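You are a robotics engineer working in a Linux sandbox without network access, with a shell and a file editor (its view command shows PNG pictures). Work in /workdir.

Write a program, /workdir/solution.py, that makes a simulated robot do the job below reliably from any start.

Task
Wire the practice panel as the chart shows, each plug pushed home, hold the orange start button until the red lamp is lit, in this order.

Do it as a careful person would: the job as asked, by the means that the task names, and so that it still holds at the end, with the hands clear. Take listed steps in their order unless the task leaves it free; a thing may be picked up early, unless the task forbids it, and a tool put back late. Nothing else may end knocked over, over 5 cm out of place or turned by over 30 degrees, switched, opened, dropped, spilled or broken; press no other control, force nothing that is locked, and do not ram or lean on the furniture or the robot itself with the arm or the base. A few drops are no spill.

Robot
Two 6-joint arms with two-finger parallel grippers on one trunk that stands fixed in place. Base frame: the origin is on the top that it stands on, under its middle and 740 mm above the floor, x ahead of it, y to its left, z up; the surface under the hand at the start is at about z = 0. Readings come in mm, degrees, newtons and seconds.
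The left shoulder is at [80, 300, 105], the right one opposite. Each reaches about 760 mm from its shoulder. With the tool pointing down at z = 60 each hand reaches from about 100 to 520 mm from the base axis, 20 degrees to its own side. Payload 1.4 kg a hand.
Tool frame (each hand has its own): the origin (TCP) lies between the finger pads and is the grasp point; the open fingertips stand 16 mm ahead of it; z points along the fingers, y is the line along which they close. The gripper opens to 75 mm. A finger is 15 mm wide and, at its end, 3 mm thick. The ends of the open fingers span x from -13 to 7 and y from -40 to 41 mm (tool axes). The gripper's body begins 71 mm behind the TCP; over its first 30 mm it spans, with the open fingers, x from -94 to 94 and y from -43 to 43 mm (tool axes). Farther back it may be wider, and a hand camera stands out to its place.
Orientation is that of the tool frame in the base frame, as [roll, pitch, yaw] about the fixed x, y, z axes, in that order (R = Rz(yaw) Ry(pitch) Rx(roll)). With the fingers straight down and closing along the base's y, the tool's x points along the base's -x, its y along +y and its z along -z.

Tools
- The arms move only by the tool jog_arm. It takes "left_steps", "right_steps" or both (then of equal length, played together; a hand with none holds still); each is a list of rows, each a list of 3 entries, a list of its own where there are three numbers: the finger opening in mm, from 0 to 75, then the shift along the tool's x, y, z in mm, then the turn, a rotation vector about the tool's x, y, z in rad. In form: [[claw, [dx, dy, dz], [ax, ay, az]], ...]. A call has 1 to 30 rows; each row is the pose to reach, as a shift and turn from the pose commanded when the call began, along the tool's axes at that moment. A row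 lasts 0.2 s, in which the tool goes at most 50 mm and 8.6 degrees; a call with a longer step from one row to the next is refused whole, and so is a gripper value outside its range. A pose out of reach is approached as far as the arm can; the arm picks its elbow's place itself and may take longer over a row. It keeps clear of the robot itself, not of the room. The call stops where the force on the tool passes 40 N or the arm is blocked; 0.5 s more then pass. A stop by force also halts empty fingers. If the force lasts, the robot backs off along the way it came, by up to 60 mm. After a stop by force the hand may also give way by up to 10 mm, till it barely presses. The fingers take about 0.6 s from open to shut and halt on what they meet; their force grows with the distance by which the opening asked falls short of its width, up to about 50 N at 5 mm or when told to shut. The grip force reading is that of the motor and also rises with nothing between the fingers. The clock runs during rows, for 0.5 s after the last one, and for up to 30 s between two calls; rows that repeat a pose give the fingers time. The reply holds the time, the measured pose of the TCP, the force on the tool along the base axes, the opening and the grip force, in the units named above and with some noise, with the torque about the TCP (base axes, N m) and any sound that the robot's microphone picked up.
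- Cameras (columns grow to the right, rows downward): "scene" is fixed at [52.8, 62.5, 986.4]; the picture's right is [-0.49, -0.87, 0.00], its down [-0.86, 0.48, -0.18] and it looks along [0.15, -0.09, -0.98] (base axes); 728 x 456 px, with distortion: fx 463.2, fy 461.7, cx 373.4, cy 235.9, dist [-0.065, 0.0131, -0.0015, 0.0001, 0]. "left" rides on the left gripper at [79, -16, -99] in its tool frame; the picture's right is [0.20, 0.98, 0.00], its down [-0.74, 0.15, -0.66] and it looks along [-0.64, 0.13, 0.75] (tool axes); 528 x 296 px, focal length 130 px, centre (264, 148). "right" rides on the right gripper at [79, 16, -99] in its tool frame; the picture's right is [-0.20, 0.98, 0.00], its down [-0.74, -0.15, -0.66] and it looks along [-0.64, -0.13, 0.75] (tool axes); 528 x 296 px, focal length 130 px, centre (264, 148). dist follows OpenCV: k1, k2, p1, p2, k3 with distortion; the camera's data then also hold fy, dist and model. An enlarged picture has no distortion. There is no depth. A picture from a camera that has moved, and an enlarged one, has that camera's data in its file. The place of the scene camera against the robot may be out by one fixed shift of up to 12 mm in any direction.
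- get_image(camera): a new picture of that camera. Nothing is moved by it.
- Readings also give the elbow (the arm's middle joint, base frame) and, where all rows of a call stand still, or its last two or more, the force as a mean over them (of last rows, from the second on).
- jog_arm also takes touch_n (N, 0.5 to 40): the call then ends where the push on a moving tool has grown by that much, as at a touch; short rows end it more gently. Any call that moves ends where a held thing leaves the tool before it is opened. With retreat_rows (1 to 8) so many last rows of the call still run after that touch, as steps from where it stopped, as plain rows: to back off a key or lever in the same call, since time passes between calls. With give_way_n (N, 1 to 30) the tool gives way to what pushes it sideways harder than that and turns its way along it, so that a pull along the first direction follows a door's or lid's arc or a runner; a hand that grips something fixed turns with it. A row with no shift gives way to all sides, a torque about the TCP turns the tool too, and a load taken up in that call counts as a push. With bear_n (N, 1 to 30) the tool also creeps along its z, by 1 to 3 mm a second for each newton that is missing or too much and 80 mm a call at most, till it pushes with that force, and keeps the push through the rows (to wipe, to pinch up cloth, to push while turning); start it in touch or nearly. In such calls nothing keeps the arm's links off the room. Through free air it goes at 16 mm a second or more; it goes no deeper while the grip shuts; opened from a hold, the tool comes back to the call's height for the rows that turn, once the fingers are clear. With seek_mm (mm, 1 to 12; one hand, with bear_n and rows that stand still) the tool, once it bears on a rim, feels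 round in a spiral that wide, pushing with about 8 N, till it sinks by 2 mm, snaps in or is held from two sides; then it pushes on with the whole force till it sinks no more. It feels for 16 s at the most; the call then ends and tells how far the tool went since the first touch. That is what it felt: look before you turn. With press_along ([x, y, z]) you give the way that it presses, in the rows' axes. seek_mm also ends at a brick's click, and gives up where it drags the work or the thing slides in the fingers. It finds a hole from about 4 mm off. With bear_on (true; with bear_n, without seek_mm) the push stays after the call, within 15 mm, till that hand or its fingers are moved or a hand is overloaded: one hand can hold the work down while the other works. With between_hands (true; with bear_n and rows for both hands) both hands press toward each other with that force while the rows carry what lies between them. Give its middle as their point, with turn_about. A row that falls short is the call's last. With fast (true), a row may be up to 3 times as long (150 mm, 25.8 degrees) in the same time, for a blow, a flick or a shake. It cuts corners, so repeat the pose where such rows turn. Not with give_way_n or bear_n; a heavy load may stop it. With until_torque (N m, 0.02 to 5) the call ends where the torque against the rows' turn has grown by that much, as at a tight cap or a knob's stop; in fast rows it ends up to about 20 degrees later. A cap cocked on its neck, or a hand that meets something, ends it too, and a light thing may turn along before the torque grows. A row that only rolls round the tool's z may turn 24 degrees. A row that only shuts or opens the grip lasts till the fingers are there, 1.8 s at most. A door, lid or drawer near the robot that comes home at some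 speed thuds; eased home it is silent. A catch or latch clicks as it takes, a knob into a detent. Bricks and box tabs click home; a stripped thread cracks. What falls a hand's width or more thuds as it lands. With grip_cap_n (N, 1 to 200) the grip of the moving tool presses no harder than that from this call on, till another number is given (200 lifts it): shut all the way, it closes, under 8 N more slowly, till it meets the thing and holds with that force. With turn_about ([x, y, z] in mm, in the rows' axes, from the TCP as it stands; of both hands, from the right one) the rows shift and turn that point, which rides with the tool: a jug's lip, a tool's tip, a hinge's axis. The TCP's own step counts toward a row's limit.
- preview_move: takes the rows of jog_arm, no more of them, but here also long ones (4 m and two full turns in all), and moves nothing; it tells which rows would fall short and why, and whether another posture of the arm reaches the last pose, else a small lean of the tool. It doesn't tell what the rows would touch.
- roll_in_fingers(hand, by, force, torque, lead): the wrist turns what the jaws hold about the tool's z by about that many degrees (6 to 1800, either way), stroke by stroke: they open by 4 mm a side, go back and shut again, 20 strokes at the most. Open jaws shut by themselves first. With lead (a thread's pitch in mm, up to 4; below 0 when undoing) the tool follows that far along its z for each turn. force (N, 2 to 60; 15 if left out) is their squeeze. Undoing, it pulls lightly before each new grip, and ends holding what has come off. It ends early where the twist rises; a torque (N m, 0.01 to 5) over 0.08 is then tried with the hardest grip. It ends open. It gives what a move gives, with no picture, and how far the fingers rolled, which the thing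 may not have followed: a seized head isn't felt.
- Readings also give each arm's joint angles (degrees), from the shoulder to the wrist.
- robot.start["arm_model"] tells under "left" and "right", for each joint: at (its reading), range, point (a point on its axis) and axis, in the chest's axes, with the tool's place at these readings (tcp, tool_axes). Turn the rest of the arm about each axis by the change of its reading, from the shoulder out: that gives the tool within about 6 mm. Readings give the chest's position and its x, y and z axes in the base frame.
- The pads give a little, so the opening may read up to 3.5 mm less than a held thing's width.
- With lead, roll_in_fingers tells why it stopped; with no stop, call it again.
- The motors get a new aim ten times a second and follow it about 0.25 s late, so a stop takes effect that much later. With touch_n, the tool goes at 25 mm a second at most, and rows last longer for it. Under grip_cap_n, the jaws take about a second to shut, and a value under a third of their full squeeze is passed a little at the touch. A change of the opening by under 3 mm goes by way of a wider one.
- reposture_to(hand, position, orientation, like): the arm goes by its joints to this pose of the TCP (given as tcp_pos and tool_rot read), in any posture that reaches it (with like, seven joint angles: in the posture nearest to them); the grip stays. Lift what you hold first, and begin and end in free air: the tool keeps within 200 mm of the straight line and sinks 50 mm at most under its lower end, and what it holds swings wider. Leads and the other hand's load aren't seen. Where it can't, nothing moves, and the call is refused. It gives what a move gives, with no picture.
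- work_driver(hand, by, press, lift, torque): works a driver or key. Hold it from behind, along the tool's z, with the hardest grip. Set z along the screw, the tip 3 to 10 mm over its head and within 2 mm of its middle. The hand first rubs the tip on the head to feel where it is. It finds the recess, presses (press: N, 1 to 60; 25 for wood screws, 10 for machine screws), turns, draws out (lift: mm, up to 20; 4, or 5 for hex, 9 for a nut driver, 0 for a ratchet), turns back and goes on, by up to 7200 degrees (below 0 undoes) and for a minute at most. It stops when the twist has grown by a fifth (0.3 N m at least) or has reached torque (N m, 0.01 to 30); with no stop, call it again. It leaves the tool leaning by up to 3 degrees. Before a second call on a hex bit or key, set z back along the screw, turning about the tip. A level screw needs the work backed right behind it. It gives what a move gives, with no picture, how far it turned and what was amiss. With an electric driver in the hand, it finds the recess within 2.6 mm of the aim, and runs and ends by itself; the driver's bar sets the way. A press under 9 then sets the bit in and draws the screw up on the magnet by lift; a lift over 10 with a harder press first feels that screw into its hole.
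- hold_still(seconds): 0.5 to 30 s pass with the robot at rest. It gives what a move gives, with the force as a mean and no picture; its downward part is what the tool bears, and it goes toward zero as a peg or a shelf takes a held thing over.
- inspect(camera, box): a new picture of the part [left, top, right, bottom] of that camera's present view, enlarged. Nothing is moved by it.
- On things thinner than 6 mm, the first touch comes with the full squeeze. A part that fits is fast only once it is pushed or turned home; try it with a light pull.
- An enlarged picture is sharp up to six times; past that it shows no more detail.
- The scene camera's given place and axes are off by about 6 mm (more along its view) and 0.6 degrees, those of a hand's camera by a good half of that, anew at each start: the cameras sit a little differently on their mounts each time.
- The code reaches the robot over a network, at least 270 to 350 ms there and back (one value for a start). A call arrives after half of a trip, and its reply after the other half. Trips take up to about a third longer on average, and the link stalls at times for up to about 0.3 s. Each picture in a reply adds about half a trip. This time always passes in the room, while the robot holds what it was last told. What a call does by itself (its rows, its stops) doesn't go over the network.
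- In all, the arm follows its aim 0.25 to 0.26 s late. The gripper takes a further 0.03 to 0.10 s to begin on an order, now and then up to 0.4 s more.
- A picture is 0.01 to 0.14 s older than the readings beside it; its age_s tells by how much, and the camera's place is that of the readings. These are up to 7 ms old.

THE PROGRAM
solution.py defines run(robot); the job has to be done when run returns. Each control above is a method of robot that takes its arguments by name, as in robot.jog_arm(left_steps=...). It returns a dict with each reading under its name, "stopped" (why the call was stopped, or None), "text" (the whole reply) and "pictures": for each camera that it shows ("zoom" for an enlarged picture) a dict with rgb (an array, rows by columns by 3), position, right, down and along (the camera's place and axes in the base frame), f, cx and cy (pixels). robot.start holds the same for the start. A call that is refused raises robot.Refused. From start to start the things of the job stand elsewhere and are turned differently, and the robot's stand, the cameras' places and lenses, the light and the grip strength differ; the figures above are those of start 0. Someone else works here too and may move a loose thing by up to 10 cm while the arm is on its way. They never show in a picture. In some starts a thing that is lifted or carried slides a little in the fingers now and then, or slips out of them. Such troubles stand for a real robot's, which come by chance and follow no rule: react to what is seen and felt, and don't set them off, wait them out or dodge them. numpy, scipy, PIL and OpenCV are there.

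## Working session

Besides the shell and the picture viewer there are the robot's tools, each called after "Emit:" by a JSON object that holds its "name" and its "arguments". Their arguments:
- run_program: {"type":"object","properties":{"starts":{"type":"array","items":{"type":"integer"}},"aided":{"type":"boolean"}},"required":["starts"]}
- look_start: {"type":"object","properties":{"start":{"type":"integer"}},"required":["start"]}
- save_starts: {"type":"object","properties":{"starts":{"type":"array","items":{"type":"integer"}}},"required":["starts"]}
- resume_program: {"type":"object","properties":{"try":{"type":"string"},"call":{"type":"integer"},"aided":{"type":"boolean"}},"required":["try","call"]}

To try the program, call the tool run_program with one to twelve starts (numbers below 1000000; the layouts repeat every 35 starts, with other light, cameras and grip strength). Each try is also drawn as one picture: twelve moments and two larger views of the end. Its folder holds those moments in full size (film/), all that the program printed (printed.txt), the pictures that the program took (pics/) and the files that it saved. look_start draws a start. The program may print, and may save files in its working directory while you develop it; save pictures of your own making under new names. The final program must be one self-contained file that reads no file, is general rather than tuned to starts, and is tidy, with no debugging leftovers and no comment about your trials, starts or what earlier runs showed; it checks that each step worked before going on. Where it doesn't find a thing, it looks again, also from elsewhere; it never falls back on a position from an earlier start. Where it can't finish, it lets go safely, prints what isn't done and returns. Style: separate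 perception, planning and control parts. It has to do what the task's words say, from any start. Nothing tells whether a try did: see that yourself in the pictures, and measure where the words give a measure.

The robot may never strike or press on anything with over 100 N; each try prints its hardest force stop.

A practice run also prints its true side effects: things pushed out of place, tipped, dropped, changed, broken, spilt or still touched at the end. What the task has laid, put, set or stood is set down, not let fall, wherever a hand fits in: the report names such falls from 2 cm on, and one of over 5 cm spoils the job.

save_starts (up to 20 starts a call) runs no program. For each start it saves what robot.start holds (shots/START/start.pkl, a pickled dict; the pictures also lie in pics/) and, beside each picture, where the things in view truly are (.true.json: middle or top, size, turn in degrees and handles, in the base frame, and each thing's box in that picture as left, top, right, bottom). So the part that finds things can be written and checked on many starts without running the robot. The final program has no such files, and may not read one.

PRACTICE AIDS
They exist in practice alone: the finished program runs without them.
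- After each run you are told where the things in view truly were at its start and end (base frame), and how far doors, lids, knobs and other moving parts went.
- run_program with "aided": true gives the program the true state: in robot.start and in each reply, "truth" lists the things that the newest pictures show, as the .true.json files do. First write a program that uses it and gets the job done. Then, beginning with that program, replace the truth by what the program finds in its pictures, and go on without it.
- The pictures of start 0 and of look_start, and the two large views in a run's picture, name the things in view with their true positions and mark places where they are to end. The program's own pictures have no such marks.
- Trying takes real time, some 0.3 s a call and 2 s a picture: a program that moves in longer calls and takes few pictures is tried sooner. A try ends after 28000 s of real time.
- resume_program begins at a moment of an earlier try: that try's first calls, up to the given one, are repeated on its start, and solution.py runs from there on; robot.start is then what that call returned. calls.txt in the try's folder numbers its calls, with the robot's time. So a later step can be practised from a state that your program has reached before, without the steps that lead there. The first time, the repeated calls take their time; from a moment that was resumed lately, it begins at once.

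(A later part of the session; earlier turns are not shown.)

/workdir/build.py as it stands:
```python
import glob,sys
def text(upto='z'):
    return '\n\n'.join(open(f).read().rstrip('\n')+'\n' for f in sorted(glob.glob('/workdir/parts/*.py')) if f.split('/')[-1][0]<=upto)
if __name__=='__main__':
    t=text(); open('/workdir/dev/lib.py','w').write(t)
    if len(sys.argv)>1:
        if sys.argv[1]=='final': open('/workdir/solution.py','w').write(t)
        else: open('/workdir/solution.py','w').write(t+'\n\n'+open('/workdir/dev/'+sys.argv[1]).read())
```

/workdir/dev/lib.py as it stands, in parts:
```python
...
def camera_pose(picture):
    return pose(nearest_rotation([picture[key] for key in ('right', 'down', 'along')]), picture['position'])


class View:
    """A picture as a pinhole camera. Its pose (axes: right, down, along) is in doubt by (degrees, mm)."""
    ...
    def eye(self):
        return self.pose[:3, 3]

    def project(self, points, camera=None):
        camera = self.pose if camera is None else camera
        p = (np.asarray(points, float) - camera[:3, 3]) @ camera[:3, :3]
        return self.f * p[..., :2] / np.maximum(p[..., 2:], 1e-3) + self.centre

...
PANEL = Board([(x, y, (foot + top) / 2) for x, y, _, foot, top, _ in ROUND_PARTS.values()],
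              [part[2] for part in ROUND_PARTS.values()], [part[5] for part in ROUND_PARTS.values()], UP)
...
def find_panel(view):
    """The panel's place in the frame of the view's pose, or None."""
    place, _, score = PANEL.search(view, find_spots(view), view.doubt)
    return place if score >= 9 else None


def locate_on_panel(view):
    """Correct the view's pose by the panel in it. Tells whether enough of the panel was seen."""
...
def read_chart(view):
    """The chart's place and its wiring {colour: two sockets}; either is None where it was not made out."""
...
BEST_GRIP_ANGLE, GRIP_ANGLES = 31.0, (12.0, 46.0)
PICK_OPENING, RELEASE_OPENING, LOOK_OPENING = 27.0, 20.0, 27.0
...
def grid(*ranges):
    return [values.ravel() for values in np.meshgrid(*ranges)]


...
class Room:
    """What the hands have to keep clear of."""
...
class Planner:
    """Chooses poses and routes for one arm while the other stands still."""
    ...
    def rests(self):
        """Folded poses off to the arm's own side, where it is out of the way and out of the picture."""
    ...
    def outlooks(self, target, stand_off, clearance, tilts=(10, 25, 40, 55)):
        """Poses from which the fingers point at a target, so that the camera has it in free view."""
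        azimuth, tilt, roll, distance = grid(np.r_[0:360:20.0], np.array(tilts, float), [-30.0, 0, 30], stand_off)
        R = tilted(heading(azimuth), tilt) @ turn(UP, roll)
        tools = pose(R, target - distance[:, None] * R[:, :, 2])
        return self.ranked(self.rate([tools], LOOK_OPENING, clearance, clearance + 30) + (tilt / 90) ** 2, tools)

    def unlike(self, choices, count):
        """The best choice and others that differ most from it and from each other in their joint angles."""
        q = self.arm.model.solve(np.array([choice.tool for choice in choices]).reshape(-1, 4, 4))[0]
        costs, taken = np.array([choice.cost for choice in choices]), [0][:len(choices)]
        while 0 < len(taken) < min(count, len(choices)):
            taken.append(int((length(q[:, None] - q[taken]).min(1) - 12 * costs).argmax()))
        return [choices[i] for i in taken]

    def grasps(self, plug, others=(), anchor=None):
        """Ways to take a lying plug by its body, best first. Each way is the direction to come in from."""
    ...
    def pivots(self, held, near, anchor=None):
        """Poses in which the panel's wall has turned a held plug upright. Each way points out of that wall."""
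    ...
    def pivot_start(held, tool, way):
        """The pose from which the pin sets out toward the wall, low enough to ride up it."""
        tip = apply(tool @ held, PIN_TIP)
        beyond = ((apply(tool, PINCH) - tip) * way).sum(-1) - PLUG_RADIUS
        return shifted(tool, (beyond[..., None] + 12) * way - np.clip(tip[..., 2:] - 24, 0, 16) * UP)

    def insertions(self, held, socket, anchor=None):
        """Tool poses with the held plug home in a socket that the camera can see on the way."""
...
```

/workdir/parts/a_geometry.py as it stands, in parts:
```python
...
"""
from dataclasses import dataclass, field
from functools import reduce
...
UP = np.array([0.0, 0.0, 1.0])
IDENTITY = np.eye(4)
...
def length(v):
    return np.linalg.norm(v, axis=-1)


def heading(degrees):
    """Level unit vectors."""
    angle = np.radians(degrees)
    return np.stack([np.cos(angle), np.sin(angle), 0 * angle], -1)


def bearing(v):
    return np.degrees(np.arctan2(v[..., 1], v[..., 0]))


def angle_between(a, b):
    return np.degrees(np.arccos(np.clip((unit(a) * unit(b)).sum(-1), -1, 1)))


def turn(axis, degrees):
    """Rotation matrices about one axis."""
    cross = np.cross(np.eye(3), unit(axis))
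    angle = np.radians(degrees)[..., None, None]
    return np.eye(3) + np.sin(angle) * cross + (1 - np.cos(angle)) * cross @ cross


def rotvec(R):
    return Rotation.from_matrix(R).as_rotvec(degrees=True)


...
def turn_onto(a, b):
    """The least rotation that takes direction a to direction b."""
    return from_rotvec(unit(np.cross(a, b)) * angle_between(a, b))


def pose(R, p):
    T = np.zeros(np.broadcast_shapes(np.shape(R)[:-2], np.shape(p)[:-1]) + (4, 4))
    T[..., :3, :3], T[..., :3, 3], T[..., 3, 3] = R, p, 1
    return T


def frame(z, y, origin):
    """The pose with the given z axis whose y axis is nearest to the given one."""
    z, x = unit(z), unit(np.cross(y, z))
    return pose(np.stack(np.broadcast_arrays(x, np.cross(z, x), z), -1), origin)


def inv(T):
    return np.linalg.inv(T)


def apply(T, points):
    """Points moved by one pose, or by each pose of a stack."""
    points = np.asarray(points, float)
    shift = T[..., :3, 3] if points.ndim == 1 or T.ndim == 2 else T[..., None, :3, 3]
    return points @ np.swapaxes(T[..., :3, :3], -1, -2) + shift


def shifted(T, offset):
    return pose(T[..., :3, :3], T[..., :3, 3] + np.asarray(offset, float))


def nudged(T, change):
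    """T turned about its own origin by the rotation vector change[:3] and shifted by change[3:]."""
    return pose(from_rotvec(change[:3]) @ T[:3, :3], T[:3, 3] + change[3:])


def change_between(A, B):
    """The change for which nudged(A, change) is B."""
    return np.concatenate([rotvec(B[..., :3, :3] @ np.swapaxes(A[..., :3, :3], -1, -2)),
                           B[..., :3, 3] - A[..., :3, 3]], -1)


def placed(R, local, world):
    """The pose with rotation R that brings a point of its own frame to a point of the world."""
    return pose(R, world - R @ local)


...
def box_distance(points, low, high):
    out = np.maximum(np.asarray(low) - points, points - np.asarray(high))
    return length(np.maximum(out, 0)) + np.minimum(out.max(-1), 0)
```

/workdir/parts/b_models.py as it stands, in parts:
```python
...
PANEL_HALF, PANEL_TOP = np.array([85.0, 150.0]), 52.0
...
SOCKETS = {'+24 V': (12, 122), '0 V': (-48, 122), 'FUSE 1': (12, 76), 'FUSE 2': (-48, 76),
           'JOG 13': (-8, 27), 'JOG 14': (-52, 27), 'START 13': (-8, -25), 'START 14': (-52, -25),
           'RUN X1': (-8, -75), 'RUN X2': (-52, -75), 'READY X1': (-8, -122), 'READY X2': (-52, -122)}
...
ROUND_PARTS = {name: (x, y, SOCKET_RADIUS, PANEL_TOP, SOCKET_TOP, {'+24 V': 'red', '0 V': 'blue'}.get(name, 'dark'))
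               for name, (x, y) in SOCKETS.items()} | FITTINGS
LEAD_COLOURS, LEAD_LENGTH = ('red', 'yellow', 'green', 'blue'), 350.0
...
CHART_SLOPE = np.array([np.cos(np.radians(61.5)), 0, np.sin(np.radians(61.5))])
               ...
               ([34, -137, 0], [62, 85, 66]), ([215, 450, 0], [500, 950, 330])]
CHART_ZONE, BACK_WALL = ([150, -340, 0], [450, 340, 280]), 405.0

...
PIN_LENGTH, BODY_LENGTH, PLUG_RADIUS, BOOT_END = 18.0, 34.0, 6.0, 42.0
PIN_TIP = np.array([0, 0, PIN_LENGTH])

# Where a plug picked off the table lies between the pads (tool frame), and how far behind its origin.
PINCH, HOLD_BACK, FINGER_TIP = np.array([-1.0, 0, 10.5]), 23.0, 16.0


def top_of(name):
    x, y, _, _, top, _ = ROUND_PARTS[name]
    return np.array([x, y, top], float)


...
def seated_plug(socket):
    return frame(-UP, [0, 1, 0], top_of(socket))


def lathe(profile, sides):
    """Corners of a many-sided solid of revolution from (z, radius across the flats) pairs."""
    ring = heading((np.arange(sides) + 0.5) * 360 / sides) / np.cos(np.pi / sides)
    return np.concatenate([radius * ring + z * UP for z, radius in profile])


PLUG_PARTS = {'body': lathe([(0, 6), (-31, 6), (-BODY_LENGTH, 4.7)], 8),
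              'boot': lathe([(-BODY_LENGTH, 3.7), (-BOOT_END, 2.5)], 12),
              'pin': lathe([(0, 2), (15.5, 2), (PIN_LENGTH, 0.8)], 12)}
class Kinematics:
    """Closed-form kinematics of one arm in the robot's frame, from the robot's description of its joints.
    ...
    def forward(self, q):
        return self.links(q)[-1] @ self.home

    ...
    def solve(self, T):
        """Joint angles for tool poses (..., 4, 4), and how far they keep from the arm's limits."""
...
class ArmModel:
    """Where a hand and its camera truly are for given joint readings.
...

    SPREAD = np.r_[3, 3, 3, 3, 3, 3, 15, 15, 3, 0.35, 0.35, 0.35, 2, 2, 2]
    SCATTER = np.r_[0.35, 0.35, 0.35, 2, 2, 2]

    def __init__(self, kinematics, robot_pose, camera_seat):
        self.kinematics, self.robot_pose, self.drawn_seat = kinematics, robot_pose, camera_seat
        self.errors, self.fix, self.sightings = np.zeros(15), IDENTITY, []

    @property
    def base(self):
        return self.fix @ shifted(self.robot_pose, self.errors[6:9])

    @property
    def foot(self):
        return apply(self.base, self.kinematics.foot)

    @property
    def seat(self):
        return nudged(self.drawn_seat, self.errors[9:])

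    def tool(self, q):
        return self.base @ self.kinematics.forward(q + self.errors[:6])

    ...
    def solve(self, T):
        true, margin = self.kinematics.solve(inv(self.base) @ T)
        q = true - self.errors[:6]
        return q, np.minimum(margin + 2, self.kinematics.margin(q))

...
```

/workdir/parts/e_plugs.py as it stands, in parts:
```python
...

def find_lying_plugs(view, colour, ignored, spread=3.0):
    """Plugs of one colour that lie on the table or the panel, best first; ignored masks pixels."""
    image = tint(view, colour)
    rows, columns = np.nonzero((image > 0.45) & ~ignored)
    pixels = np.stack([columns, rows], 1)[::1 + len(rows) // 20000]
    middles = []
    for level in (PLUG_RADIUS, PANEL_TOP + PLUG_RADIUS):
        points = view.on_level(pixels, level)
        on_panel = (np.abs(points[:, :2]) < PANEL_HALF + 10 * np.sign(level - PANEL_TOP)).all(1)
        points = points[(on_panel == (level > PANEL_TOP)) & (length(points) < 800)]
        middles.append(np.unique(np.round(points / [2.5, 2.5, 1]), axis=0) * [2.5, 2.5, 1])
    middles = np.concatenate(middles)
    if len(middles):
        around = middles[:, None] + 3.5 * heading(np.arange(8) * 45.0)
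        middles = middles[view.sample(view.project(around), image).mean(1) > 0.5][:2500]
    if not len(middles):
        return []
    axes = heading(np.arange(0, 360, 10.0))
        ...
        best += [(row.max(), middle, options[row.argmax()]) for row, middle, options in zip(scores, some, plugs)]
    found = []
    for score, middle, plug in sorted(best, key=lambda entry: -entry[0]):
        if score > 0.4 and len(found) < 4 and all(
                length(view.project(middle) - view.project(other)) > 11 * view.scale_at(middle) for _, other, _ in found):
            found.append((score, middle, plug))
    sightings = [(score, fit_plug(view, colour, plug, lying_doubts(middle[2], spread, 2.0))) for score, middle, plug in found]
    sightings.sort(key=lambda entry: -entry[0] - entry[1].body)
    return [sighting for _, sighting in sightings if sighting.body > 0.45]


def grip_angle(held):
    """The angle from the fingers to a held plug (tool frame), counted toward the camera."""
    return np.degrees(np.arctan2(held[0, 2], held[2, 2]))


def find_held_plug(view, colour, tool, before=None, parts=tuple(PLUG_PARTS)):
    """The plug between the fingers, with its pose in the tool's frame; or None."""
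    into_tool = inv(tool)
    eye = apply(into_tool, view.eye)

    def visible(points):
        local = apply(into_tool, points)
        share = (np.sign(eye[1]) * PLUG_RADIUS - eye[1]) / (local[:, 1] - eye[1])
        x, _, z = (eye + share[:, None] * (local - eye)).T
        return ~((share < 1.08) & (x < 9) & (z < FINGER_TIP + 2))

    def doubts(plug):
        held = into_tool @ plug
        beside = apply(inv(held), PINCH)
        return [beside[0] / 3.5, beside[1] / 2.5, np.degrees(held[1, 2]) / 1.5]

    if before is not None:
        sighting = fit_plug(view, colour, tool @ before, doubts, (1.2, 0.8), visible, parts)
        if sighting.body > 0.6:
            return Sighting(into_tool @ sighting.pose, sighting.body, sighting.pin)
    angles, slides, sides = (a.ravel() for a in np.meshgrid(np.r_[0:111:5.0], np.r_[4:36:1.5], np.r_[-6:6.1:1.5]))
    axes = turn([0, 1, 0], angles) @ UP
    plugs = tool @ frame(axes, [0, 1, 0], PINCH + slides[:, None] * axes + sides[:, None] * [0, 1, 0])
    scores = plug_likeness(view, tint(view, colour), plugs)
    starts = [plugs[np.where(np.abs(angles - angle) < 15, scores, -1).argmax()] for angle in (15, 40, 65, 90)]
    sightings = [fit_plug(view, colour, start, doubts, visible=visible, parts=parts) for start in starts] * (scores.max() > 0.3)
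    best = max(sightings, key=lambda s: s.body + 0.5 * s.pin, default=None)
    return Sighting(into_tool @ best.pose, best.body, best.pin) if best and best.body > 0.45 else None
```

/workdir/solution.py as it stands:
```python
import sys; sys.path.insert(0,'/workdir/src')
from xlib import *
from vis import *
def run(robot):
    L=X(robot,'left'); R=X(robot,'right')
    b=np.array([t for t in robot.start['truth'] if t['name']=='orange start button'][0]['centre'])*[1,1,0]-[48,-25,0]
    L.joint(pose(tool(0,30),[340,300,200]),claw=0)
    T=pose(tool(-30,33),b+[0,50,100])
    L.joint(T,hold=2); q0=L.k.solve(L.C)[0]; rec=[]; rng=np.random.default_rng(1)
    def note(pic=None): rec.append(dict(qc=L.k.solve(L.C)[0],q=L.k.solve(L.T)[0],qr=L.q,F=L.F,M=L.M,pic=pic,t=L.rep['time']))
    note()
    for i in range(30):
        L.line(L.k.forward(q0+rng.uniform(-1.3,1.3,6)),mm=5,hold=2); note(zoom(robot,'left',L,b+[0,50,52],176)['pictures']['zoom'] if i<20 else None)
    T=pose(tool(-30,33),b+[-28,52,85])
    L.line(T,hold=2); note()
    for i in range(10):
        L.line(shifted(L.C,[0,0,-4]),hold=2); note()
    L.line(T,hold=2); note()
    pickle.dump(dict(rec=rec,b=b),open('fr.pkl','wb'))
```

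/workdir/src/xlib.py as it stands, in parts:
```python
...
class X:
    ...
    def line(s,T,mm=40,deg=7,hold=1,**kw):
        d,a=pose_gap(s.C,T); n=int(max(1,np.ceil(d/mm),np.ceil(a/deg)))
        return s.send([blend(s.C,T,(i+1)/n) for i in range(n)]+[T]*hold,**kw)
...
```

```bash
cd /workdir && cat > parts/g_control.py <<'E'
# ======================================================================================================
# Control
# ======================================================================================================


class Setback(Exception):
    """A step did not work."""


class Rig:
    """Passes calls on to the robot, and keeps its latest readings and the sounds it has heard."""

    def __init__(self, robot):
        self.robot, self.start, self.readings, self.sounds = robot, robot.start, dict(robot.start), []

    def call(self, control, **arguments):
        try:
            reply = getattr(self.robot, control)(**arguments)
        except self.robot.Refused as refusal:
            raise Setback(f'{control} was refused: {refusal}')
        self.readings.update(reply)
        self.sounds += [line for line in reply['text'].splitlines() if line.startswith('heard')]
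        return reply

    def heard(self, sound, since):
        return any(sound in line for line in self.sounds[since:])

    def picture(self, camera, whole=None, points=None):
        """A new picture, enlarged to the given points as far as the whole view has them."""
        if points is None:
            return self.call('get_image', camera=camera)['pictures'][camera]
        pixels = np.clip(whole.project(points), 0, whole.size)
        size = whole.size * np.clip((np.ptp(pixels, axis=0) / whole.size).max(), 1 / 6, 0.98)
        corner = np.clip((pixels.min(0) + pixels.max(0) - size) / 2, 0, whole.size - size)
        box = [int(round(value)) for value in (*corner, *(corner + size))]
        return self.call('inspect', camera=camera, box=box)['pictures']['zoom']


def eased(effort):
    """Rising shares of a move, a row each, that start and end gently and do at most one unit of effort."""
    for count in range(2, 999):
        speeds = np.minimum(1, np.minimum(np.arange(1, count + 1) / 2.5, np.arange(count, 0, -1) ** 1.5 / 6))
        if speeds.sum() >= effort:
            return np.cumsum(speeds) / speeds.sum()


class Arm:
    """One arm. It moves in joint space, with the motors' aim ahead of the joints by their friction."""

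    FRICTION = np.array([0.2, 0.5, 0.42, 0.42, 0.35, 0.3])
    ROW_MM, ROW_DEGREES, ROWS = 36.0, 7.0, 30

    def __init__(self, rig, name, robot_pose):
        self.rig, self.name = rig, name
        self.first_picture = rig.start['pictures'][name]
        self.kinematics = Kinematics(rig.start['arm_model'][name], np.array(rig.start['chest position']))
        self.model = ArmModel(self.kinematics, robot_pose, inv(self.read_tool(rig.start)) @ camera_pose(self.first_picture))
        self.lead, self.opening = np.zeros(6), float(np.clip(self.gap, 0, 75))

    def read_tool(self, readings):
        angles, position = (readings[f'{self.name}_{key}'] for key in ('tool_rot', 'tcp_pos'))
        return pose(Rotation.from_euler('xyz', angles, degrees=True).as_matrix(), position)

    @property
    def q(self):
        return self.kinematics.solve(self.read_tool(self.rig.readings))[0]

    @property
    def tool(self):
        return self.model.tool(self.q)

    @property
    def camera(self):
        return self.model.camera(self.q)

    @property
    def gap(self):
        return self.rig.readings[f'{self.name}_finger_gap']

    def look(self, points=None):
        picture = self.rig.picture(self.name, View(self.first_picture, self.camera, (0, 0)), points)
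        return View(picture, self.camera, self.model.doubt)

    def jog(self, changes, **options):
        rows = [[self.opening, change[:3, 3].tolist(), np.radians(rotvec(change[:3, :3])).tolist()] for change in changes]
        return self.rig.call('jog_arm', **{f'{self.name}_steps': rows}, **options)

    def set_fingers(self, opening, **options):
        self.opening = float(opening)
        self.jog([IDENTITY] * 3, **options)

    def move(self, waypoints, pace=1.0, pressing=False, **options):
        """Go through joint angles. Tells whether a force stopped the arm."""
        corners = np.r_[[self.q], waypoints]
        path = np.concatenate([np.linspace(a, b, 2 + int(np.abs(b - a).max()))[1:] for a, b in zip(corners, corners[1:])])
        leads, turned_at = [self.lead], corners[0]
        for q in path:
            going = np.abs(q - turned_at) > 0.04
            leads.append(np.where(going, np.sign(q - turned_at), leads[-1] / self.FRICTION).clip(-1, 1) * self.FRICTION)
            turned_at = np.where(going, q, turned_at)
        aims = np.r_[corners[:1], path] + leads
        tools = self.kinematics.forward(aims)
        changes = change_between(tools[:-1], tools[1:])
        efforts = np.maximum(length(changes[:, :3]) / self.ROW_DEGREES, length(changes[:, 3:]) / self.ROW_MM) / pace
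        done = np.r_[0, np.cumsum(efforts + 1e-9)]
        shares = np.r_[0, eased(done[-1]), 1]
        rows = self.kinematics.forward(np.stack([np.interp(shares * done[-1], done, aim) for aim in aims.T], 1))
        for first in range(1, len(rows), self.ROWS):
            if self.jog(inv(rows[first - 1]) @ rows[first:first + self.ROWS], **options)['stopped']:
                self.lead = np.zeros(6)
                return True
        self.lead = aims[-1] - self.q
        if not pressing:
            slid = np.abs(self.q - corners[0]) > 0.12
            self.lead = np.where(slid & (np.abs(leads[-1]) >= self.FRICTION), leads[-1], self.lead.clip(-self.FRICTION, self.FRICTION))
        return False

    def glide(self, goal, pace=0.4, **options):
        """Move the tool along a straight line. Tells whether a force stopped it."""
        start = self.tool
        change = change_between(start, goal)
        shares = np.linspace(0, 1, 2 + int(length(change) / 8))[1:]
        q, margin = self.model.solve(np.array([nudged(start, share * change) for share in shares]))
        if margin[-1] < -2.5:
            raise Setback(f'the {self.name} arm cannot reach its goal')
        return self.move(np.clip(q, *(self.kinematics.limits + [0.3, -0.3]).T), pace, **options)

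    def settle(self, goal, point, tolerance, tries=3):
        """Glide until a point of the tool is where the goal pose has it."""
        for _ in range(tries):
            if self.glide(goal):
                raise Setback(f'the {self.name} hand met something')
            if length(apply(self.tool, point) - apply(goal, point)) < tolerance:
                break

    def push(self, direction, force, seek):
        """Bear along a direction, feeling round for a hole, until the tool sinks no more."""
        along = self.tool[:3, :3].T @ direction
        self.jog([IDENTITY] * 5, bear_n=force, seek_mm=seek, press_along=along.tolist())
        self.lead = np.zeros(6)
E
cat > parts/h_skills.py <<'E'
# ======================================================================================================
# Skills: what one arm does by sight
# ======================================================================================================


def cube(middle, half):
    return middle + half * np.stack(grid([-1, 1], [-1, 1], [-1, 1]), 1)


def disc(middle, radius):
    return middle + radius * heading(np.arange(12) * 30.0)


class Worker:
    """An arm with its planner and its camera."""

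    def __init__(self, room, arm, other):
        self.room, self.arm, self.planner = room, arm, Planner(room, arm, other)
        self.colour = self.held = self.anchor = None

    def travel(self, goal, opening=None):
        """Go to a tool pose by a free route."""
        arm = self.arm
        arm.opening = arm.opening if opening is None else opening
        for _ in range(2):
            route = self.planner.route(arm.model.solve(goal)[0], max(arm.gap, arm.opening), self.held, self.anchor)
            if route is None:
                raise Setback(f'the {arm.name} arm has no free route')
            if arm.move(route, 1.0 if self.held is None else 0.7):
                raise Setback(f'the {arm.name} arm met something on its way')
            if length(arm.tool[:3, 3] - goal[:3, 3]) < 15:
                return
        raise Setback(f'the {arm.name} arm fell short')

    def rest(self):
        for choice in self.planner.rests()[:4]:
            with suppress(Setback):
                return self.travel(choice.tool, LOOK_OPENING)
        raise Setback(f'the {self.arm.name} arm cannot draw back')

    def sight_panel(self, points):
        """Look, and learn from the panel where the hand truly is. Gives the view, or None without the panel."""
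        view = self.arm.look(points)
        if not locate_on_panel(view):
            return None
        self.arm.model.learn(self.arm.q, view.pose)
        return view

    def calibrate(self):
        """Learn the arm's errors from several views of the panel."""
        choices = self.planner.unlike(self.planner.outlooks(PANEL_TOP * UP, [130.0, 190.0], 45), 8)
        for choice in choices:
            with suppress(Setback):
                self.travel(choice.tool, LOOK_OPENING)
                self.sight_panel(cube(PANEL_TOP * UP, [115, 180, 0]))
            if len(self.arm.model.sightings) >= 4:
                break

    def sight_lying(self, plug, radius):
        """The lying plug that is nearest to where one was, and the other plugs in view."""
        middle = apply(plug, PLUG_MIDDLE)
        view = self.arm.look(disc(middle, radius))
        ignored = unlikely_pixels(view, self.room)
        found = {colour: [s.pose for s in find_lying_plugs(view, colour, ignored)] for colour in LEAD_COLOURS}
        if not found[self.colour]:
            raise Setback(f'no {self.colour} plug lies under the {self.arm.name} hand')
        found[self.colour].sort(key=lambda other: length(apply(other, PLUG_MIDDLE) - middle))
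        return found[self.colour].pop(0), sum(found.values(), [])

    def sight_held(self, view=None):
        """See how the plug lies in the fingers."""
        arm = self.arm
        if not HELD_GAPS[0] < arm.gap < HELD_GAPS[1]:
            self.held = None
            raise Setback(f'the {self.colour} plug is not in the fingers')
        view = view or arm.look(apply(arm.tool, cube(PINCH + [12, 0, 10], [36, 12, 30])))
        sighting = find_held_plug(view, self.colour, view.pose @ inv(arm.model.seat), self.held)
        if sighting:
            self.held = sighting.pose
        return sighting

    def choose_grasp(self, plug, others):
        choices = self.planner.grasps(plug, others, self.anchor)
        if not choices:
            raise Setback(f'the {self.arm.name} hand cannot take the {self.colour} plug where it lies')
        return min(choices[:40], key=lambda c: c.cost + length(change_between(self.arm.tool, c.tool)[:3]) / 30)

    def pick(self, plug, grasp):
        """Take a lying plug, looking again on the way down."""
        arm = self.arm
        for _ in range(4):
            self.travel(shifted(grasp.tool, 70 * grasp.way), PICK_OPENING)
            before, (plug, others) = plug, self.sight_lying(plug, 130)
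            grasp = self.choose_grasp(plug, others)
            if length(change_between(before, plug)) > 45:
                continue
            arm.settle(shifted(grasp.tool, 24 * grasp.way), PINCH, 3)
            before, (plug, others) = plug, self.sight_lying(plug, 55)
            grasp = self.choose_grasp(plug, others)
            if length(change_between(before, plug)) < 20:
                break
        else:
            raise Setback(f'the {self.colour} plug does not lie still')
        arm.settle(shifted(grasp.tool, 13 * grasp.way), PINCH, 1.5)
        arm.glide(shifted(grasp.tool, -9 * grasp.way), 0.15, touch_n=4, pressing=True)
        arm.set_fingers(0, grip_cap_n=200)
        self.held = held_plug(grip_angle(inv(arm.tool) @ plug), HOLD_BACK)
        arm.glide(shifted(arm.tool, 40 * grasp.way))
        self.sight_held()

    def pivot(self, toward):
        """Turn the plug in a light grip by leading its pin against the panel's wall."""
        arm = self.arm
        choices = self.planner.pivots(self.held, [arm.tool[:3, 3], toward], self.anchor)
        if not choices:
            raise Setback('there is no place to turn the plug')
        end, way = choices[0].tool, choices[0].way
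        start = self.planner.pivot_start(self.held, end, way)
        self.travel(shifted(start, 45 * UP))
        self.sight_panel(disc(apply(end, PINCH) - 40 * way - 13 * UP, 90))
        arm.settle(start, PINCH, 2)
        arm.set_fingers(0, grip_cap_n=2)
        try:
            arm.glide(shifted(end, -12 * way), 0.1, pressing=True)
        finally:
            arm.set_fingers(0, grip_cap_n=200)
        self.held = held_plug(grip_angle(inv(end) @ frame(-UP, way, UP)), length(self.held[:3, 3] - PINCH))
        arm.glide(shifted(end, 14 * way + 50 * UP))
        self.sight_held()

    def sight_socket(self, socket):
        """Find the socket and the held plug in one picture."""
        top = top_of(socket)
        view = self.sight_panel(np.r_[disc(top, 52), apply(self.arm.tool, cube(PINCH, 8))])
        if view is None or not self.sight_held(view):
            raise Setback(f'the {self.colour} plug and socket {socket} are not both in view')
        return apply(self.arm.tool @ self.held, PIN_TIP) - top

    def line_up(self, socket):
        """Bring the pin's tip just over the socket's hole, with the plug upright."""
        arm, top = self.arm, top_of(socket)
        for height in (10, 4, 3, 3, 3, 3, 3):
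            off = self.sight_socket(socket)
            if height < 4 and length(off[:2]) < 0.6 and off[2] < 5:
                return
            plug, tip = arm.tool @ self.held, apply(self.held, PIN_TIP)
            upright = turn_onto(plug[:3, 2], -UP) if height > 5 or angle_between(plug[:3, 2], -UP) > 4 else np.eye(3)
            arm.settle(placed(upright @ arm.tool[:3, :3], tip, top + height * UP), tip, 0.25 + 0.1 * height)

    def insert(self, socket):
        """Push the held plug home, let go of it and draw back."""
        arm, rig = self.arm, self.arm.rig
        choices = self.planner.insertions(self.held, socket, self.anchor)
        if not choices:
            raise Setback(f'the {arm.name} hand cannot reach socket {socket}')
        self.travel(shifted(choices[0].tool, (PIN_LENGTH + 30) * UP))
        for _ in range(3):
            self.line_up(socket)
            since = len(rig.sounds)
            arm.glide(shifted(arm.tool, -12 * UP), 0.1, pressing=True)
            self.sight_socket(socket)
            arm.push(-UP, 14, 4)
            self.sight_socket(socket)
            if rig.heard('snap', since):
                break
            arm.glide(shifted(arm.tool, 30 * UP))
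        else:
            raise Setback(f'the {self.colour} plug does not go into socket {socket}')
        arm.set_fingers(RELEASE_OPENING)
        self.room.seated[socket], self.held = self.colour, None
        arm.glide(shifted(arm.tool, 60 * UP))
E
python - <<'E'
p='/workdir/parts/a_geometry.py'; s=open(p).read()
s=s.replace("from dataclasses","from contextlib import suppress\nfrom dataclasses")
open(p,'w').write(s)
p='/workdir/parts/b_models.py'; s=open(p).read()
s=s.replace("PIN_TIP = np.array([0, 0, PIN_LENGTH])","PIN_TIP, PLUG_MIDDLE = np.array([0, 0, PIN_LENGTH]), np.array([0, 0, -15.0])")
s=s.replace("23.0, 16.0\n","23.0, 16.0\nHELD_GAPS = (9.5, 14.0)\n")
s=s.replace("def lathe(",'''def held_plug(angle, hold_back):
    """A plug in the tool's frame, turned by an angle from the fingers toward the camera."""
    axis = turn([0, 1, 0], np.asarray(angle, float)) @ UP
    return frame(axis, [0, 1, 0], PINCH + np.asarray(hold_back)[..., None] * axis)


def grip_angle(held):
    return np.degrees(np.arctan2(held[0, 2], held[2, 2]))


def lathe(''')
s=s.replace("    def tool(self, q):\n",'''    @property
    def doubt(self):
        """By how many degrees and millimetres the camera's pose may be out."""
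        return [(4.0, 20.0), (1.9, 10.0), (1.4, 7.0), (1.0, 5.0)][min(len(self.sightings), 3)]

    def tool(self, q):
''')
open(p,'w').write(s)
p='/workdir/parts/e_plugs.py'; s=open(p).read()
a=s.index("def grip_angle"); b=s.index("def find_held_plug"); s=s[:a]+s[b:]
s=s.replace("def find_lying_plugs(",'''def unlikely_pixels(view, room):
    """Where the picture shows things that have a lead's colour but are no loose plug."""
    hulls = [apply(seated_plug(socket), PLUG_PARTS['body'] * 1.4) for socket in room.seated]
    hulls += [top_of(name) + (ROUND_PARTS[name][2] + 2) * heading(np.arange(12) * 30.0) for name in ('JOG', 'START', 'RUN', 'READY')]
    if room.chart is not None:
        hulls.append(apply(room.chart, [up * CHART_SLOPE + [0, y, 0] for up in (15, 310) for y in (-210, 210)]))
    return reduce(np.logical_or, map(view.mask, hulls))


def find_lying_plugs(''')
s=s.replace("(length(points) < 800)","(box_distance(points[:, :2], *WORK_ZONE) < 0)")
s=s.replace("    return [sighting for _, sighting in sightings if sighting.body > 0.45]","    return [sighting for score, sighting in sightings if score + sighting.body > 1.0]")
open(p,'w').write(s)
p='/workdir/parts/b_models.py'; s=open(p).read()
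s=s.replace("CHART_ZONE, BACK_WALL =","WORK_ZONE = ([-345, -560], [290, 560])\nCHART_ZONE, BACK_WALL =")
open(p,'w').write(s)
E
cat > dev/x1.py <<'E'
import pickle,time,json,os
np.set_printoptions(precision=1,suppress=True,linewidth=200)
WIRING={'red':['+24 V','FUSE 1'],'yellow':['START 13','FUSE 2'],'green':['RUN X1','START 14'],'blue':['RUN X2','0 V']}
exec(open('/workdir/dev/hooks.py').read())
def run(robot):
    rig=Rig(robot); pic=robot.start['pictures']['scene']
    scene=View(pic,camera_pose(pic),(0.7,8)); R=inv(find_panel(scene)); scene.pose=R@scene.pose; scene.doubt=np.repeat([0.7,12],3); locate_on_panel(scene)
    room=Room(R[:3,3],read_chart(scene)[0]); L,Rr=Arm(rig,'left',R),Arm(rig,'right',R); ws=[Worker(room,L,Rr),Worker(room,Rr,L)]
    setup(rig,room,ws)
    for w in ws: w.rest()
    for w in ws: w.calibrate(); w.rest(); print(w.arm.name,w.arm.model.errors)
    for colour in COLOURS:
      for attempt in range(3):
        todo=[k for k in WIRING[colour] if k not in room.seated]
        if not todo: break
        socket=todo[0]; done=[k for k in WIRING[colour] if k in room.seated]; anchor=top_of(done[0])+42*UP if done else None
        plugs=[]
        for y in (200,-200):
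            v=View(rig.picture('scene',scene,cube(np.array([-20,y,0]),[230,250,0])),scene.pose,(0.3,3)); record('scene',v,None,colour)
            plugs+=[s.pose for s in find_lying_plugs(v,colour,unlikely_pixels(v,room))]
        log('SEARCH',colour,[np.r_[p[:3,3],bearing(p[:3,2])] for p in plugs],'true',true_plugs(colour))
        if TRUE_SEARCH: plugs=[p for p in true_poses(colour) if p[2,3]<45 or p[2,2]>-0.8]
        opts=[]
        for w in ws:
            w.colour,w.anchor=colour,anchor
            ins=w.planner.insertions(held_plug(31,23),socket,anchor)
            for p in plugs:
                g=w.planner.grasps(p,[],anchor)
                if g and ins: opts.append((g[0].cost+ins[0].cost+length(p[:3,3]-top_of(socket))/200,w,p,g[0]))
        if not opts: log('no option'); break
        _,w,p,g=min(opts,key=lambda o:o[0]); log('PLAN',w.arm.name,socket,p[:3,3],'angle',grip_angle(inv(g.tool)@p))
        try:
            w.pick(p,g)
            for _ in range(3):
                if GRIP_ANGLES[0]<grip_angle(w.held)<GRIP_ANGLES[1]: break
                w.pivot(top_of(socket))
            w.insert(socket)
        except Setback as e:
            log('SETBACK',e); w.arm.set_fingers(25); w.held=None; w.arm.glide(shifted(w.arm.tool,30*UP))
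        w.anchor=None; w.rest()
    rig.picture('scene',scene,cube(np.array([0,0,50]),[150,250,0])); log('END',room.seated)
COLOURS=('yellow','green'); TRUE_SEARCH=True
E
cat > dev/hooks.py <<'E'
# dev-only logging hooks
G={'n':0,'truth':{}}
def log(*a):
    rig=G.get('rig'); print('[%d %.0fs]'%(G['n'],rig.readings['time'] if rig else 0),*[('%.1f'%x if isinstance(x,(float,np.floating)) else x) for x in a],flush=True)
def setup(rig,room,ws):
    G.update(rig=rig,room=room,ws=ws); t=rig.start.get('truth')
    if t:
        b=[x for x in t if x['name']=='orange start button']; l=[x for x in t if x['name']=='red run lamp']
        if b and l:
            R=turn(UP,np.float64(l[0]['yaw']+90)); G['W']=inv(pose(R,np.array(b[0]['centre'])*[1,1,0]-R@[48,-25,0]))
def true_poses(c):
    out=[]
    for t in G['rig'].readings.get('truth') or []:
        if t['name']==c+' plug' and 'W' in G:
            a=np.radians(t.get('tilt',0)); d=heading(t['yaw']-90.)*np.cos(a)-np.sin(a)*UP; out.append(G['W']@frame(d,UP if a<1.4 else [0,1,0],np.array(t['centre'])+8*d))
    return out
def true_plugs(c): return [np.r_[p[:3,3],bearing(p[:3,2]),np.degrees(np.arcsin(-p[2,2]))].round().tolist() for p in true_poses(c)]
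def record(kind,view,w,colour=None):
    d=dict(kind=kind,n=G['n'],rgb=view.rgb,f=view.f,centre=view.centre,pose=view.pose.copy(),doubt=view.doubt,seated=dict(G['room'].seated) if 'room' in G else {},chart=G['room'].chart if 'room' in G else None,true={c:true_poses(c) for c in LEAD_COLOURS},colour=colour)
    if w is not None: d.update(arm=w.arm.name,q=w.arm.q,seat=w.arm.model.seat,held=w.held,colour=w.colour,gap=w.arm.gap)
    d['rgb']=cv2.imencode('.png',view.rgb)[1]
    with open('views.pkl','ab') as f: pickle.dump(d,f)
_call=Rig.call
def call(self,control,**a):
    G['rig']=self; r=_call(self,control,**a); G['n']+=1
    extra=[l[:110] for l in r['text'].split('\n') if not l.startswith(('left_','right_','time','chest')) and 'joints allow' not in l and control not in('inspect','get_image')]
    if extra: log('  !',extra)
    return r
Rig.call=call
_look=Arm.look
def look(self,points=None):
    import sys
    v=_look(self,points); f=sys._getframe(1); kind=f.f_code.co_name
    if kind=='sight_panel': kind=f.f_back.f_code.co_name
    record(kind,v,[w for w in G['ws'] if w.arm is self][0]); return v
Arm.look=look
def wrap(cls,name,after):
    f=getattr(cls,name)
    def g(self,*a,**k):
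        r=f(self,*a,**k); after(self,r,*a,**k); return r
    g.__name__=name; setattr(cls,name,g)
def held_text(h): return 'ang %.1f back %.1f off %s yaw %.1f'%(grip_angle(h),(h[:3,3]-PINCH)@h[:3,2],apply(inv(h),PINCH)[:2],np.degrees(h[1,2]))
_learn=ArmModel.learn
def learn(self,q,camera):
    d=change_between(self.camera(q),camera); _learn(self,q,camera)
    if np.abs(d[3:]).max()>2.5: log('  learn',d)
ArmModel.learn=learn
wrap(Worker,'sight_lying',lambda s,r,*a:log('  lying',np.r_[r[0][:3,3],bearing(r[0][:3,2]),np.degrees(np.arcsin(-r[0][2,2]))],'others',len(r[1]),'true',true_plugs(s.colour)))
wrap(Worker,'sight_held',lambda s,r,*a:log('  held',None if r is None else held_text(r.pose)+' body %.2f pin %.2f'%(r.body,r.pin),'gap',s.arm.gap))
wrap(Worker,'sight_socket',lambda s,r,*a:log('  socket off',r,'lean',angle_between((s.arm.tool@s.held)[:3,2],-UP),'F',np.array(s.arm.rig.readings[s.arm.name+'_contact_force'])))
wrap(Worker,'sight_panel',lambda s,r,*a:r is None and log('  NO PANEL'))
wrap(Worker,'pivot',lambda s,r,*a:log('pivoted',s.arm.tool[:3,3],true_plugs(s.colour)))
wrap(Worker,'insert',lambda s,r,*a:log('INSERTED',a[0],true_plugs(s.colour)))
_move=Arm.move
def move(self,waypoints,pace=1.0,pressing=False,**o):
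    q0,l0=self.q,self.lead.copy(); r=_move(self,waypoints,pace,pressing,**o)
    with open('moves.pkl','ab') as f: pickle.dump(dict(n=G['n'],arm=self.name,q0=q0,lead=l0,way=np.array(waypoints),q=self.q,pace=pace,pressing=pressing,stopped=r,err=self.tool[:3,3]-self.model.tool(waypoints[-1])[:3,3]),f)
    if pressing: log('  pressed: short by',self.tool[:3,3]-self.model.tool(waypoints[-1])[:3,3],'at',self.tool[:3,3],'F',np.array(self.rig.readings[self.name+'_contact_force']))
    return r
Arm.move=move
E
python build.py x1.py && python -c "import ast;ast.parse(open('solution.py').read())"; cat shots/6/pics/000_scene.true.json | head -c 900
```

```text
{"time_s": 0.0, "things": [{"name": "red lead", "centre": [304.0, 280.0, 3.0], "corners": [[218.0, 308.0, 6.0], [354.0, 227.0, 2.0], [374.0, 255.0, 2.0], [244.0, 348.0, 6.0]], "top_z": 6.0, "box": [172, 198, 253, 286]}, {"name": "red plug", "centre": [218.0, 366.0, 6.0], "size": [12.0, 12.0, 52.0], "yaw": -124.0, "tilt": 90, "foot_top_z": [0.0, 12.0], "box": [156, 267, 174, 290]}, {"name": "red plug", "centre": [191.0, 326.0, 6.0], "size": [12.0, 12.0, 52.0], "yaw": -124.0, "tilt": 90, "foot_top_z": [0.0, 12.0], "box": [170, 284, 196, 314]}, {"name": "yellow lead", "centre": [198.0, 112.0, 61.0], "corners": [[147.0, 132.0, 6.0], [149.0, 84.0, 6.0], [217.0, 81.0, 104.0], [216.0, 150.0, 102.0]], "top_z": 123.0, "box": [278, 270, 333, 334]}, {"name": "yellow plug", "centre": [115.0, 130.0, 6.0], "size": [12.0, 12.0, 52.0], "yaw": -88.0, "tilt": 90, "foot_top_z": [0.0, 12.0], "box": [291, 33
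```

Emit:
{"name": "run_program", "arguments": {"starts": [8,9,11,34], "aided": true}}

```text
start 8: the program crashed; ended at 14 s after 4 calls; force stops 0; side effects: none; picture: runs/019_start8/film.png
truly, at the start (base frame, mm): red lead middle [393.0, 377.0, 3.0]; red plug middle [272.0, 378.0, 6.0], turned -79.0 degrees; red plug middle [281.0, 331.0, 6.0], turned -79.0 degrees; yellow lead middle [410.0, 294.0, 3.0]; yellow plug middle [292.0, 269.0, 6.0], turned -67.0 degrees; yellow plug middle [310.0, 225.0, 6.0], turned -67.0 degrees; green lead middle [415.0, -205.0, 3.0]; green plug middle [305.0, -186.0, 6.0], turned -90.0 degrees; green plug middle [305.0, -234.0, 6.0], turned -90.0 degrees; blue lead middle [321.0, -269.0, 3.0]; blue plug middle [206.0, -223.0, 6.0], turned -95.0 degrees; blue plug middle [202.0, -271.0, 6.0], turned -95.0 degrees; orange start button middle [333.0, -15.0, 62.0], slid to -0.0 (shut 0.0, open 4.0); red run lamp middle [333.0, -65.0, 58.0], turned -90.0 degrees; red pointer knob middle [400.0, 445.0, 16.0], turned -90.0 degrees; steel thumb nut middle [315.0, 485.0, 7.0], turned -90.0 degrees
truly, at the end (base frame, mm): red lead middle [393.0, 377.0, 3.0]; red plug middle [272.0, 378.0, 6.0], turned -79.0 degrees; red plug middle [281.0, 331.0, 6.0], turned -79.0 degrees; yellow lead middle [410.0, 294.0, 3.0]; yellow plug middle [292.0, 269.0, 6.0], turned -67.0 degrees; yellow plug middle [310.0, 225.0, 6.0], turned -67.0 degrees; green lead middle [415.0, -205.0, 3.0]; green plug middle [305.0, -186.0, 6.0], turned -90.0 degrees; green plug middle [305.0, -234.0, 6.0], turned -90.0 degrees; blue lead middle [321.0, -269.0, 3.0]; blue plug middle [206.0, -223.0, 6.0], turned -95.0 degrees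; blue plug middle [202.0, -271.0, 6.0], turned -95.0 degrees; orange start button middle [333.0, -15.0, 62.0], slid to -0.0 (shut 0.0, open 4.0); red run lamp middle [333.0, -65.0, 58.0], turned -90.0 degrees; orange jog button middle [333.0, 37.0, 62.0], slid to -0.0 (shut 0.0, open 4.0); wiring chart middle [584.0, -28.0, 133.0], turned -94.0 degrees
truly, parts that move: orange start button slides from 0 (shut) to 4 (open) mm: -0 at the start, -0 to -0 on the way, -0 at the end; orange jog button slides from 0 (shut) to 4 (open) mm: -0 at the start, -0 to -0 on the way, -0 at the end
Traceback (most recent call last):
  File "solution.py", line 1376, in run
    for w in ws: w.calibrate(); w.rest(); print(w.arm.name,w.arm.model.errors)
                 ~~~~~~~~~~~^^
  File "solution.py", line 1247, in calibrate
    self.sight_panel(cube(PANEL_TOP * UP, [115, 180, 0]))
    ~~~~~~~~~~~~~~~~^^^^^^^^^^^^^^^^^^^^^^^^^^^^^^^^^^^^^
  File "<string>", line 40, in g
  File "solution.py", line 1236, in sight_panel
    if not locate_on_panel(view):
           ~~~~~~~~~~~~~~~^^^^^^
  File "solution.py", line 601, in locate_on_panel
    starts = [camera] * (score >= (2 if known else 5)) + [view.pose] * (known and score < 5)
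                                                         ~~~~~~~~~~~~^~~~~~~~~~~~~~~~~~~~~~~
TypeError: can't multiply sequence by non-int of type 'numpy.bool'

start 9: the program crashed; ended at 14 s after 4 calls; force stops 0; side effects: none; picture: runs/019_start9/film.png
truly, at the start (base frame, mm): red lead middle [393.0, 431.0, 3.0]; red plug middle [283.0, 494.0, 6.0], turned -110.0 degrees; red plug middle [282.0, 453.0, 6.0], turned -117.0 degrees; yellow lead middle [331.0, 369.0, 4.0]; yellow plug middle [211.0, 371.0, 6.0], turned -81.0 degrees; yellow plug middle [217.0, 324.0, 6.0], turned -79.0 degrees; green lead middle [370.0, -144.0, 3.0]; green plug middle [263.0, -86.0, 6.0], turned -107.0 degrees; green plug middle [249.0, -132.0, 6.0], turned -107.0 degrees; blue lead middle [218.0, -143.0, 3.0]; blue plug middle [100.0, -171.0, 6.0], turned -65.0 degrees; blue plug middle [120.0, -214.0, 6.0], turned -65.0 degrees; orange start button middle [333.0, 85.0, 62.0], slid to -0.0 (shut 0.0, open 4.0); red run lamp middle [333.0, 35.0, 58.0], turned -90.0 degrees; white cam middle [245.0, 585.0, 7.0], turned -87.0 degrees; steel thumb nut middle [315.0, 585.0, 7.0], turned -90.0 degrees
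truly, at the end (base frame, mm): red lead middle [393.0, 431.0, 3.0]; red plug middle [283.0, 494.0, 6.0], turned -110.0 degrees; red plug middle [282.0, 453.0, 6.0], turned -117.0 degrees; yellow lead middle [331.0, 369.0, 4.0]; yellow plug middle [211.0, 371.0, 6.0], turned -81.0 degrees; yellow plug middle [217.0, 324.0, 6.0], turned -79.0 degrees; green lead middle [370.0, -144.0, 3.0]; green plug middle [263.0, -86.0, 6.0], turned -107.0 degrees; green plug middle [249.0, -132.0, 6.0], turned -107.0 degrees; blue lead middle [218.0, -143.0, 3.0]; blue plug middle [100.0, -171.0, 6.0], turned -65.0 degrees; blue plug middle [120.0, -214.0, 6.0], turned -65.0 degrees; orange start button middle [333.0, 85.0, 62.0], slid to -0.0 (shut 0.0, open 4.0); red run lamp middle [333.0, 35.0, 58.0], turned -90.0 degrees; orange jog button middle [333.0, 137.0, 62.0], slid to -0.0 (shut 0.0, open 4.0); wiring chart middle [567.0, 210.0, 133.0], turned -99.0 degrees
truly, parts that move: orange start button slides from 0 (shut) to 4 (open) mm: -0 at the start, -0 to -0 on the way, -0 at the end; orange jog button slides from 0 (shut) to 4 (open) mm: -0 at the start, -0 to -0 on the way, -0 at the end
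Traceback (most recent call last):
  File "solution.py", line 1376, in run
    for w in ws: w.calibrate(); w.rest(); print(w.arm.name,w.arm.model.errors)
                 ~~~~~~~~~~~^^
  File "solution.py", line 1247, in calibrate
    self.sight_panel(cube(PANEL_TOP * UP, [115, 180, 0]))
    ~~~~~~~~~~~~~~~~^^^^^^^^^^^^^^^^^^^^^^^^^^^^^^^^^^^^^
  File "<string>", line 40, in g
  File "solution.py", line 1236, in sight_panel
    if not locate_on_panel(view):
           ~~~~~~~~~~~~~~~^^^^^^
  File "solution.py", line 601, in locate_on_panel
    starts = [camera] * (score >= (2 if known else 5)) + [view.pose] * (known and score < 5)
                                                         ~~~~~~~~~~~~^~~~~~~~~~~~~~~~~~~~~~~
TypeError: can't multiply sequence by non-int of type 'numpy.bool'

start 11: the program crashed; ended at 14 s after 4 calls; force stops 0; side effects: none; picture: runs/019_start11/film.png
truly, at the start (base frame, mm): red lead middle [288.0, 273.0, 5.0]; red plug middle [207.0, 365.0, 6.0], turned -127.0 degrees; red plug middle [179.0, 326.0, 6.0], turned -128.0 degrees; yellow lead middle [263.0, 291.0, 3.0]; yellow plug middle [150.0, 248.0, 6.0], turned -58.0 degrees; yellow plug middle [175.0, 207.0, 6.0], turned -59.0 degrees; green lead middle [292.0, -196.0, 4.0]; green plug middle [168.0, -177.0, 6.0], turned -71.0 degrees; green plug middle [183.0, -223.0, 6.0], turned -71.0 degrees; blue lead middle [425.0, -201.0, 3.0]; blue plug middle [316.0, -256.0, 6.0], turned -51.0 degrees; blue plug middle [346.0, -294.0, 6.0], turned -52.0 degrees; orange start button middle [333.0, -15.0, 62.0], slid to -0.0 (shut 0.0, open 4.0); red run lamp middle [333.0, -65.0, 58.0], turned -90.0 degrees; red pointer knob middle [400.0, 445.0,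 16.0], turned -90.0 degrees; steel thumb nut middle [315.0, 485.0, 7.0], turned -90.0 degrees
truly, at the end (base frame, mm): red lead middle [288.0, 273.0, 5.0]; red plug middle [179.0, 326.0, 6.0], turned -128.0 degrees; yellow lead middle [263.0, 291.0, 3.0]; yellow plug middle [150.0, 248.0, 6.0], turned -58.0 degrees; yellow plug middle [175.0, 207.0, 6.0], turned -59.0 degrees; green lead middle [292.0, -196.0, 4.0]; green plug middle [168.0, -177.0, 6.0], turned -71.0 degrees; green plug middle [183.0, -223.0, 6.0], turned -71.0 degrees; blue lead middle [425.0, -201.0, 3.0]; blue plug middle [316.0, -256.0, 6.0], turned -51.0 degrees; blue plug middle [346.0, -294.0, 6.0], turned -52.0 degrees; orange start button middle [333.0, -15.0, 62.0], slid to -0.0 (shut 0.0, open 4.0); red run lamp middle [333.0, -65.0, 58.0], turned -90.0 degrees; orange jog button middle [333.0, 37.0, 62.0], slid to -0.0 (shut 0.0, open 4.0); wiring chart middle [589.0, -50.0, 133.0], turned -85.0 degrees; red pointer knob middle [400.0, 445.0, 16.0], turned -90.0 degrees
truly, parts that move: orange start button slides from 0 (shut) to 4 (open) mm: -0 at the start, -0 to -0 on the way, -0 at the end; orange jog button slides from 0 (shut) to 4 (open) mm: -0 at the start, -0 to -0 on the way, -0 at the end
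Traceback (most recent call last):
  File "solution.py", line 1376, in run
    for w in ws: w.calibrate(); w.rest(); print(w.arm.name,w.arm.model.errors)
                 ~~~~~~~~~~~^^
  File "solution.py", line 1247, in calibrate
    self.sight_panel(cube(PANEL_TOP * UP, [115, 180, 0]))
    ~~~~~~~~~~~~~~~~^^^^^^^^^^^^^^^^^^^^^^^^^^^^^^^^^^^^^
  File "<string>", line 40, in g
  File "solution.py", line 1236, in sight_panel
    if not locate_on_panel(view):
           ~~~~~~~~~~~~~~~^^^^^^
  File "solution.py", line 601, in locate_on_panel
    starts = [camera] * (score >= (2 if known else 5)) + [view.pose] * (known and score < 5)
                                                         ~~~~~~~~~~~~^~~~~~~~~~~~~~~~~~~~~~~
TypeError: can't multiply sequence by non-int of type 'numpy.bool'

start 34: the program crashed; ended at 15 s after 4 calls; force stops 0; side effects: none; picture: runs/019_start34/film.png
truly, at the start (base frame, mm): red lead middle [353.0, 325.0, 3.0]; red plug middle [234.0, 353.0, 6.0], turned -92.0 degrees; red plug middle [233.0, 305.0, 6.0], turned -92.0 degrees; yellow lead middle [268.0, 200.0, 3.0]; yellow plug middle [149.0, 226.0, 6.0], turned -91.0 degrees; yellow plug middle [149.0, 178.0, 6.0], turned -91.0 degrees; green lead middle [286.0, -258.0, 3.0]; green plug middle [195.0, -178.0, 6.0], turned -120.0 degrees; green plug middle [171.0, -220.0, 6.0], turned -120.0 degrees; blue lead middle [476.0, -323.0, 3.0]; blue plug middle [367.0, -263.0, 6.0], turned -101.0 degrees; blue plug middle [361.0, -316.0, 6.0], turned -96.0 degrees; orange start button middle [333.0, -15.0, 62.0], slid to -0.0 (shut 0.0, open 4.0); red run lamp middle [333.0, -65.0, 58.0], turned -90.0 degrees; red pointer knob middle [400.0, 445.0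, 16.0], turned -90.0 degrees; steel thumb nut middle [315.0, 485.0, 7.0], turned -90.0 degrees
truly, at the end (base frame, mm): red lead middle [353.0, 325.0, 3.0]; yellow lead middle [268.0, 200.0, 3.0]; yellow plug middle [149.0, 226.0, 6.0], turned -91.0 degrees; yellow plug middle [149.0, 178.0, 6.0], turned -91.0 degrees; green lead middle [286.0, -258.0, 3.0]; green plug middle [195.0, -178.0, 6.0], turned -120.0 degrees; green plug middle [171.0, -220.0, 6.0], turned -120.0 degrees; blue lead middle [476.0, -323.0, 3.0]; blue plug middle [367.0, -263.0, 6.0], turned -101.0 degrees; blue plug middle [361.0, -316.0, 6.0], turned -96.0 degrees; orange start button middle [333.0, -15.0, 62.0], slid to -0.0 (shut 0.0, open 4.0); red run lamp middle [333.0, -65.0, 58.0], turned -90.0 degrees; orange jog button middle [333.0, 37.0, 62.0], slid to -0.0 (shut 0.0, open 4.0); wiring chart middle [542.0, -72.0, 133.0], turned -89.0 degrees; red pointer knob middle [400.0, 445.0, 16.0], turned -90.0 degrees
truly, parts that move: orange start button slides from 0 (shut) to 4 (open) mm: -0 at the start, -0 to -0 on the way, -0 at the end; orange jog button slides from 0 (shut) to 4 (open) mm: -0 at the start, -0 to -0 on the way, -0 at the end
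Traceback (most recent call last):
  File "solution.py", line 1376, in run
    for w in ws: w.calibrate(); w.rest(); print(w.arm.name,w.arm.model.errors)
                 ~~~~~~~~~~~^^
  File "solution.py", line 1247, in calibrate
    self.sight_panel(cube(PANEL_TOP * UP, [115, 180, 0]))
    ~~~~~~~~~~~~~~~~^^^^^^^^^^^^^^^^^^^^^^^^^^^^^^^^^^^^^
  File "<string>", line 40, in g
  File "solution.py", line 1236, in sight_panel
    if not locate_on_panel(view):
           ~~~~~~~~~~~~~~~^^^^^^
  File "solution.py", line 601, in locate_on_panel
    starts = [camera] * (score >= (2 if known else 5)) + [view.pose] * (known and score < 5)
                                                         ~~~~~~~~~~~~^~~~~~~~~~~~~~~~~~~~~~~
TypeError: can't multiply sequence by non-int of type 'numpy.bool'
```

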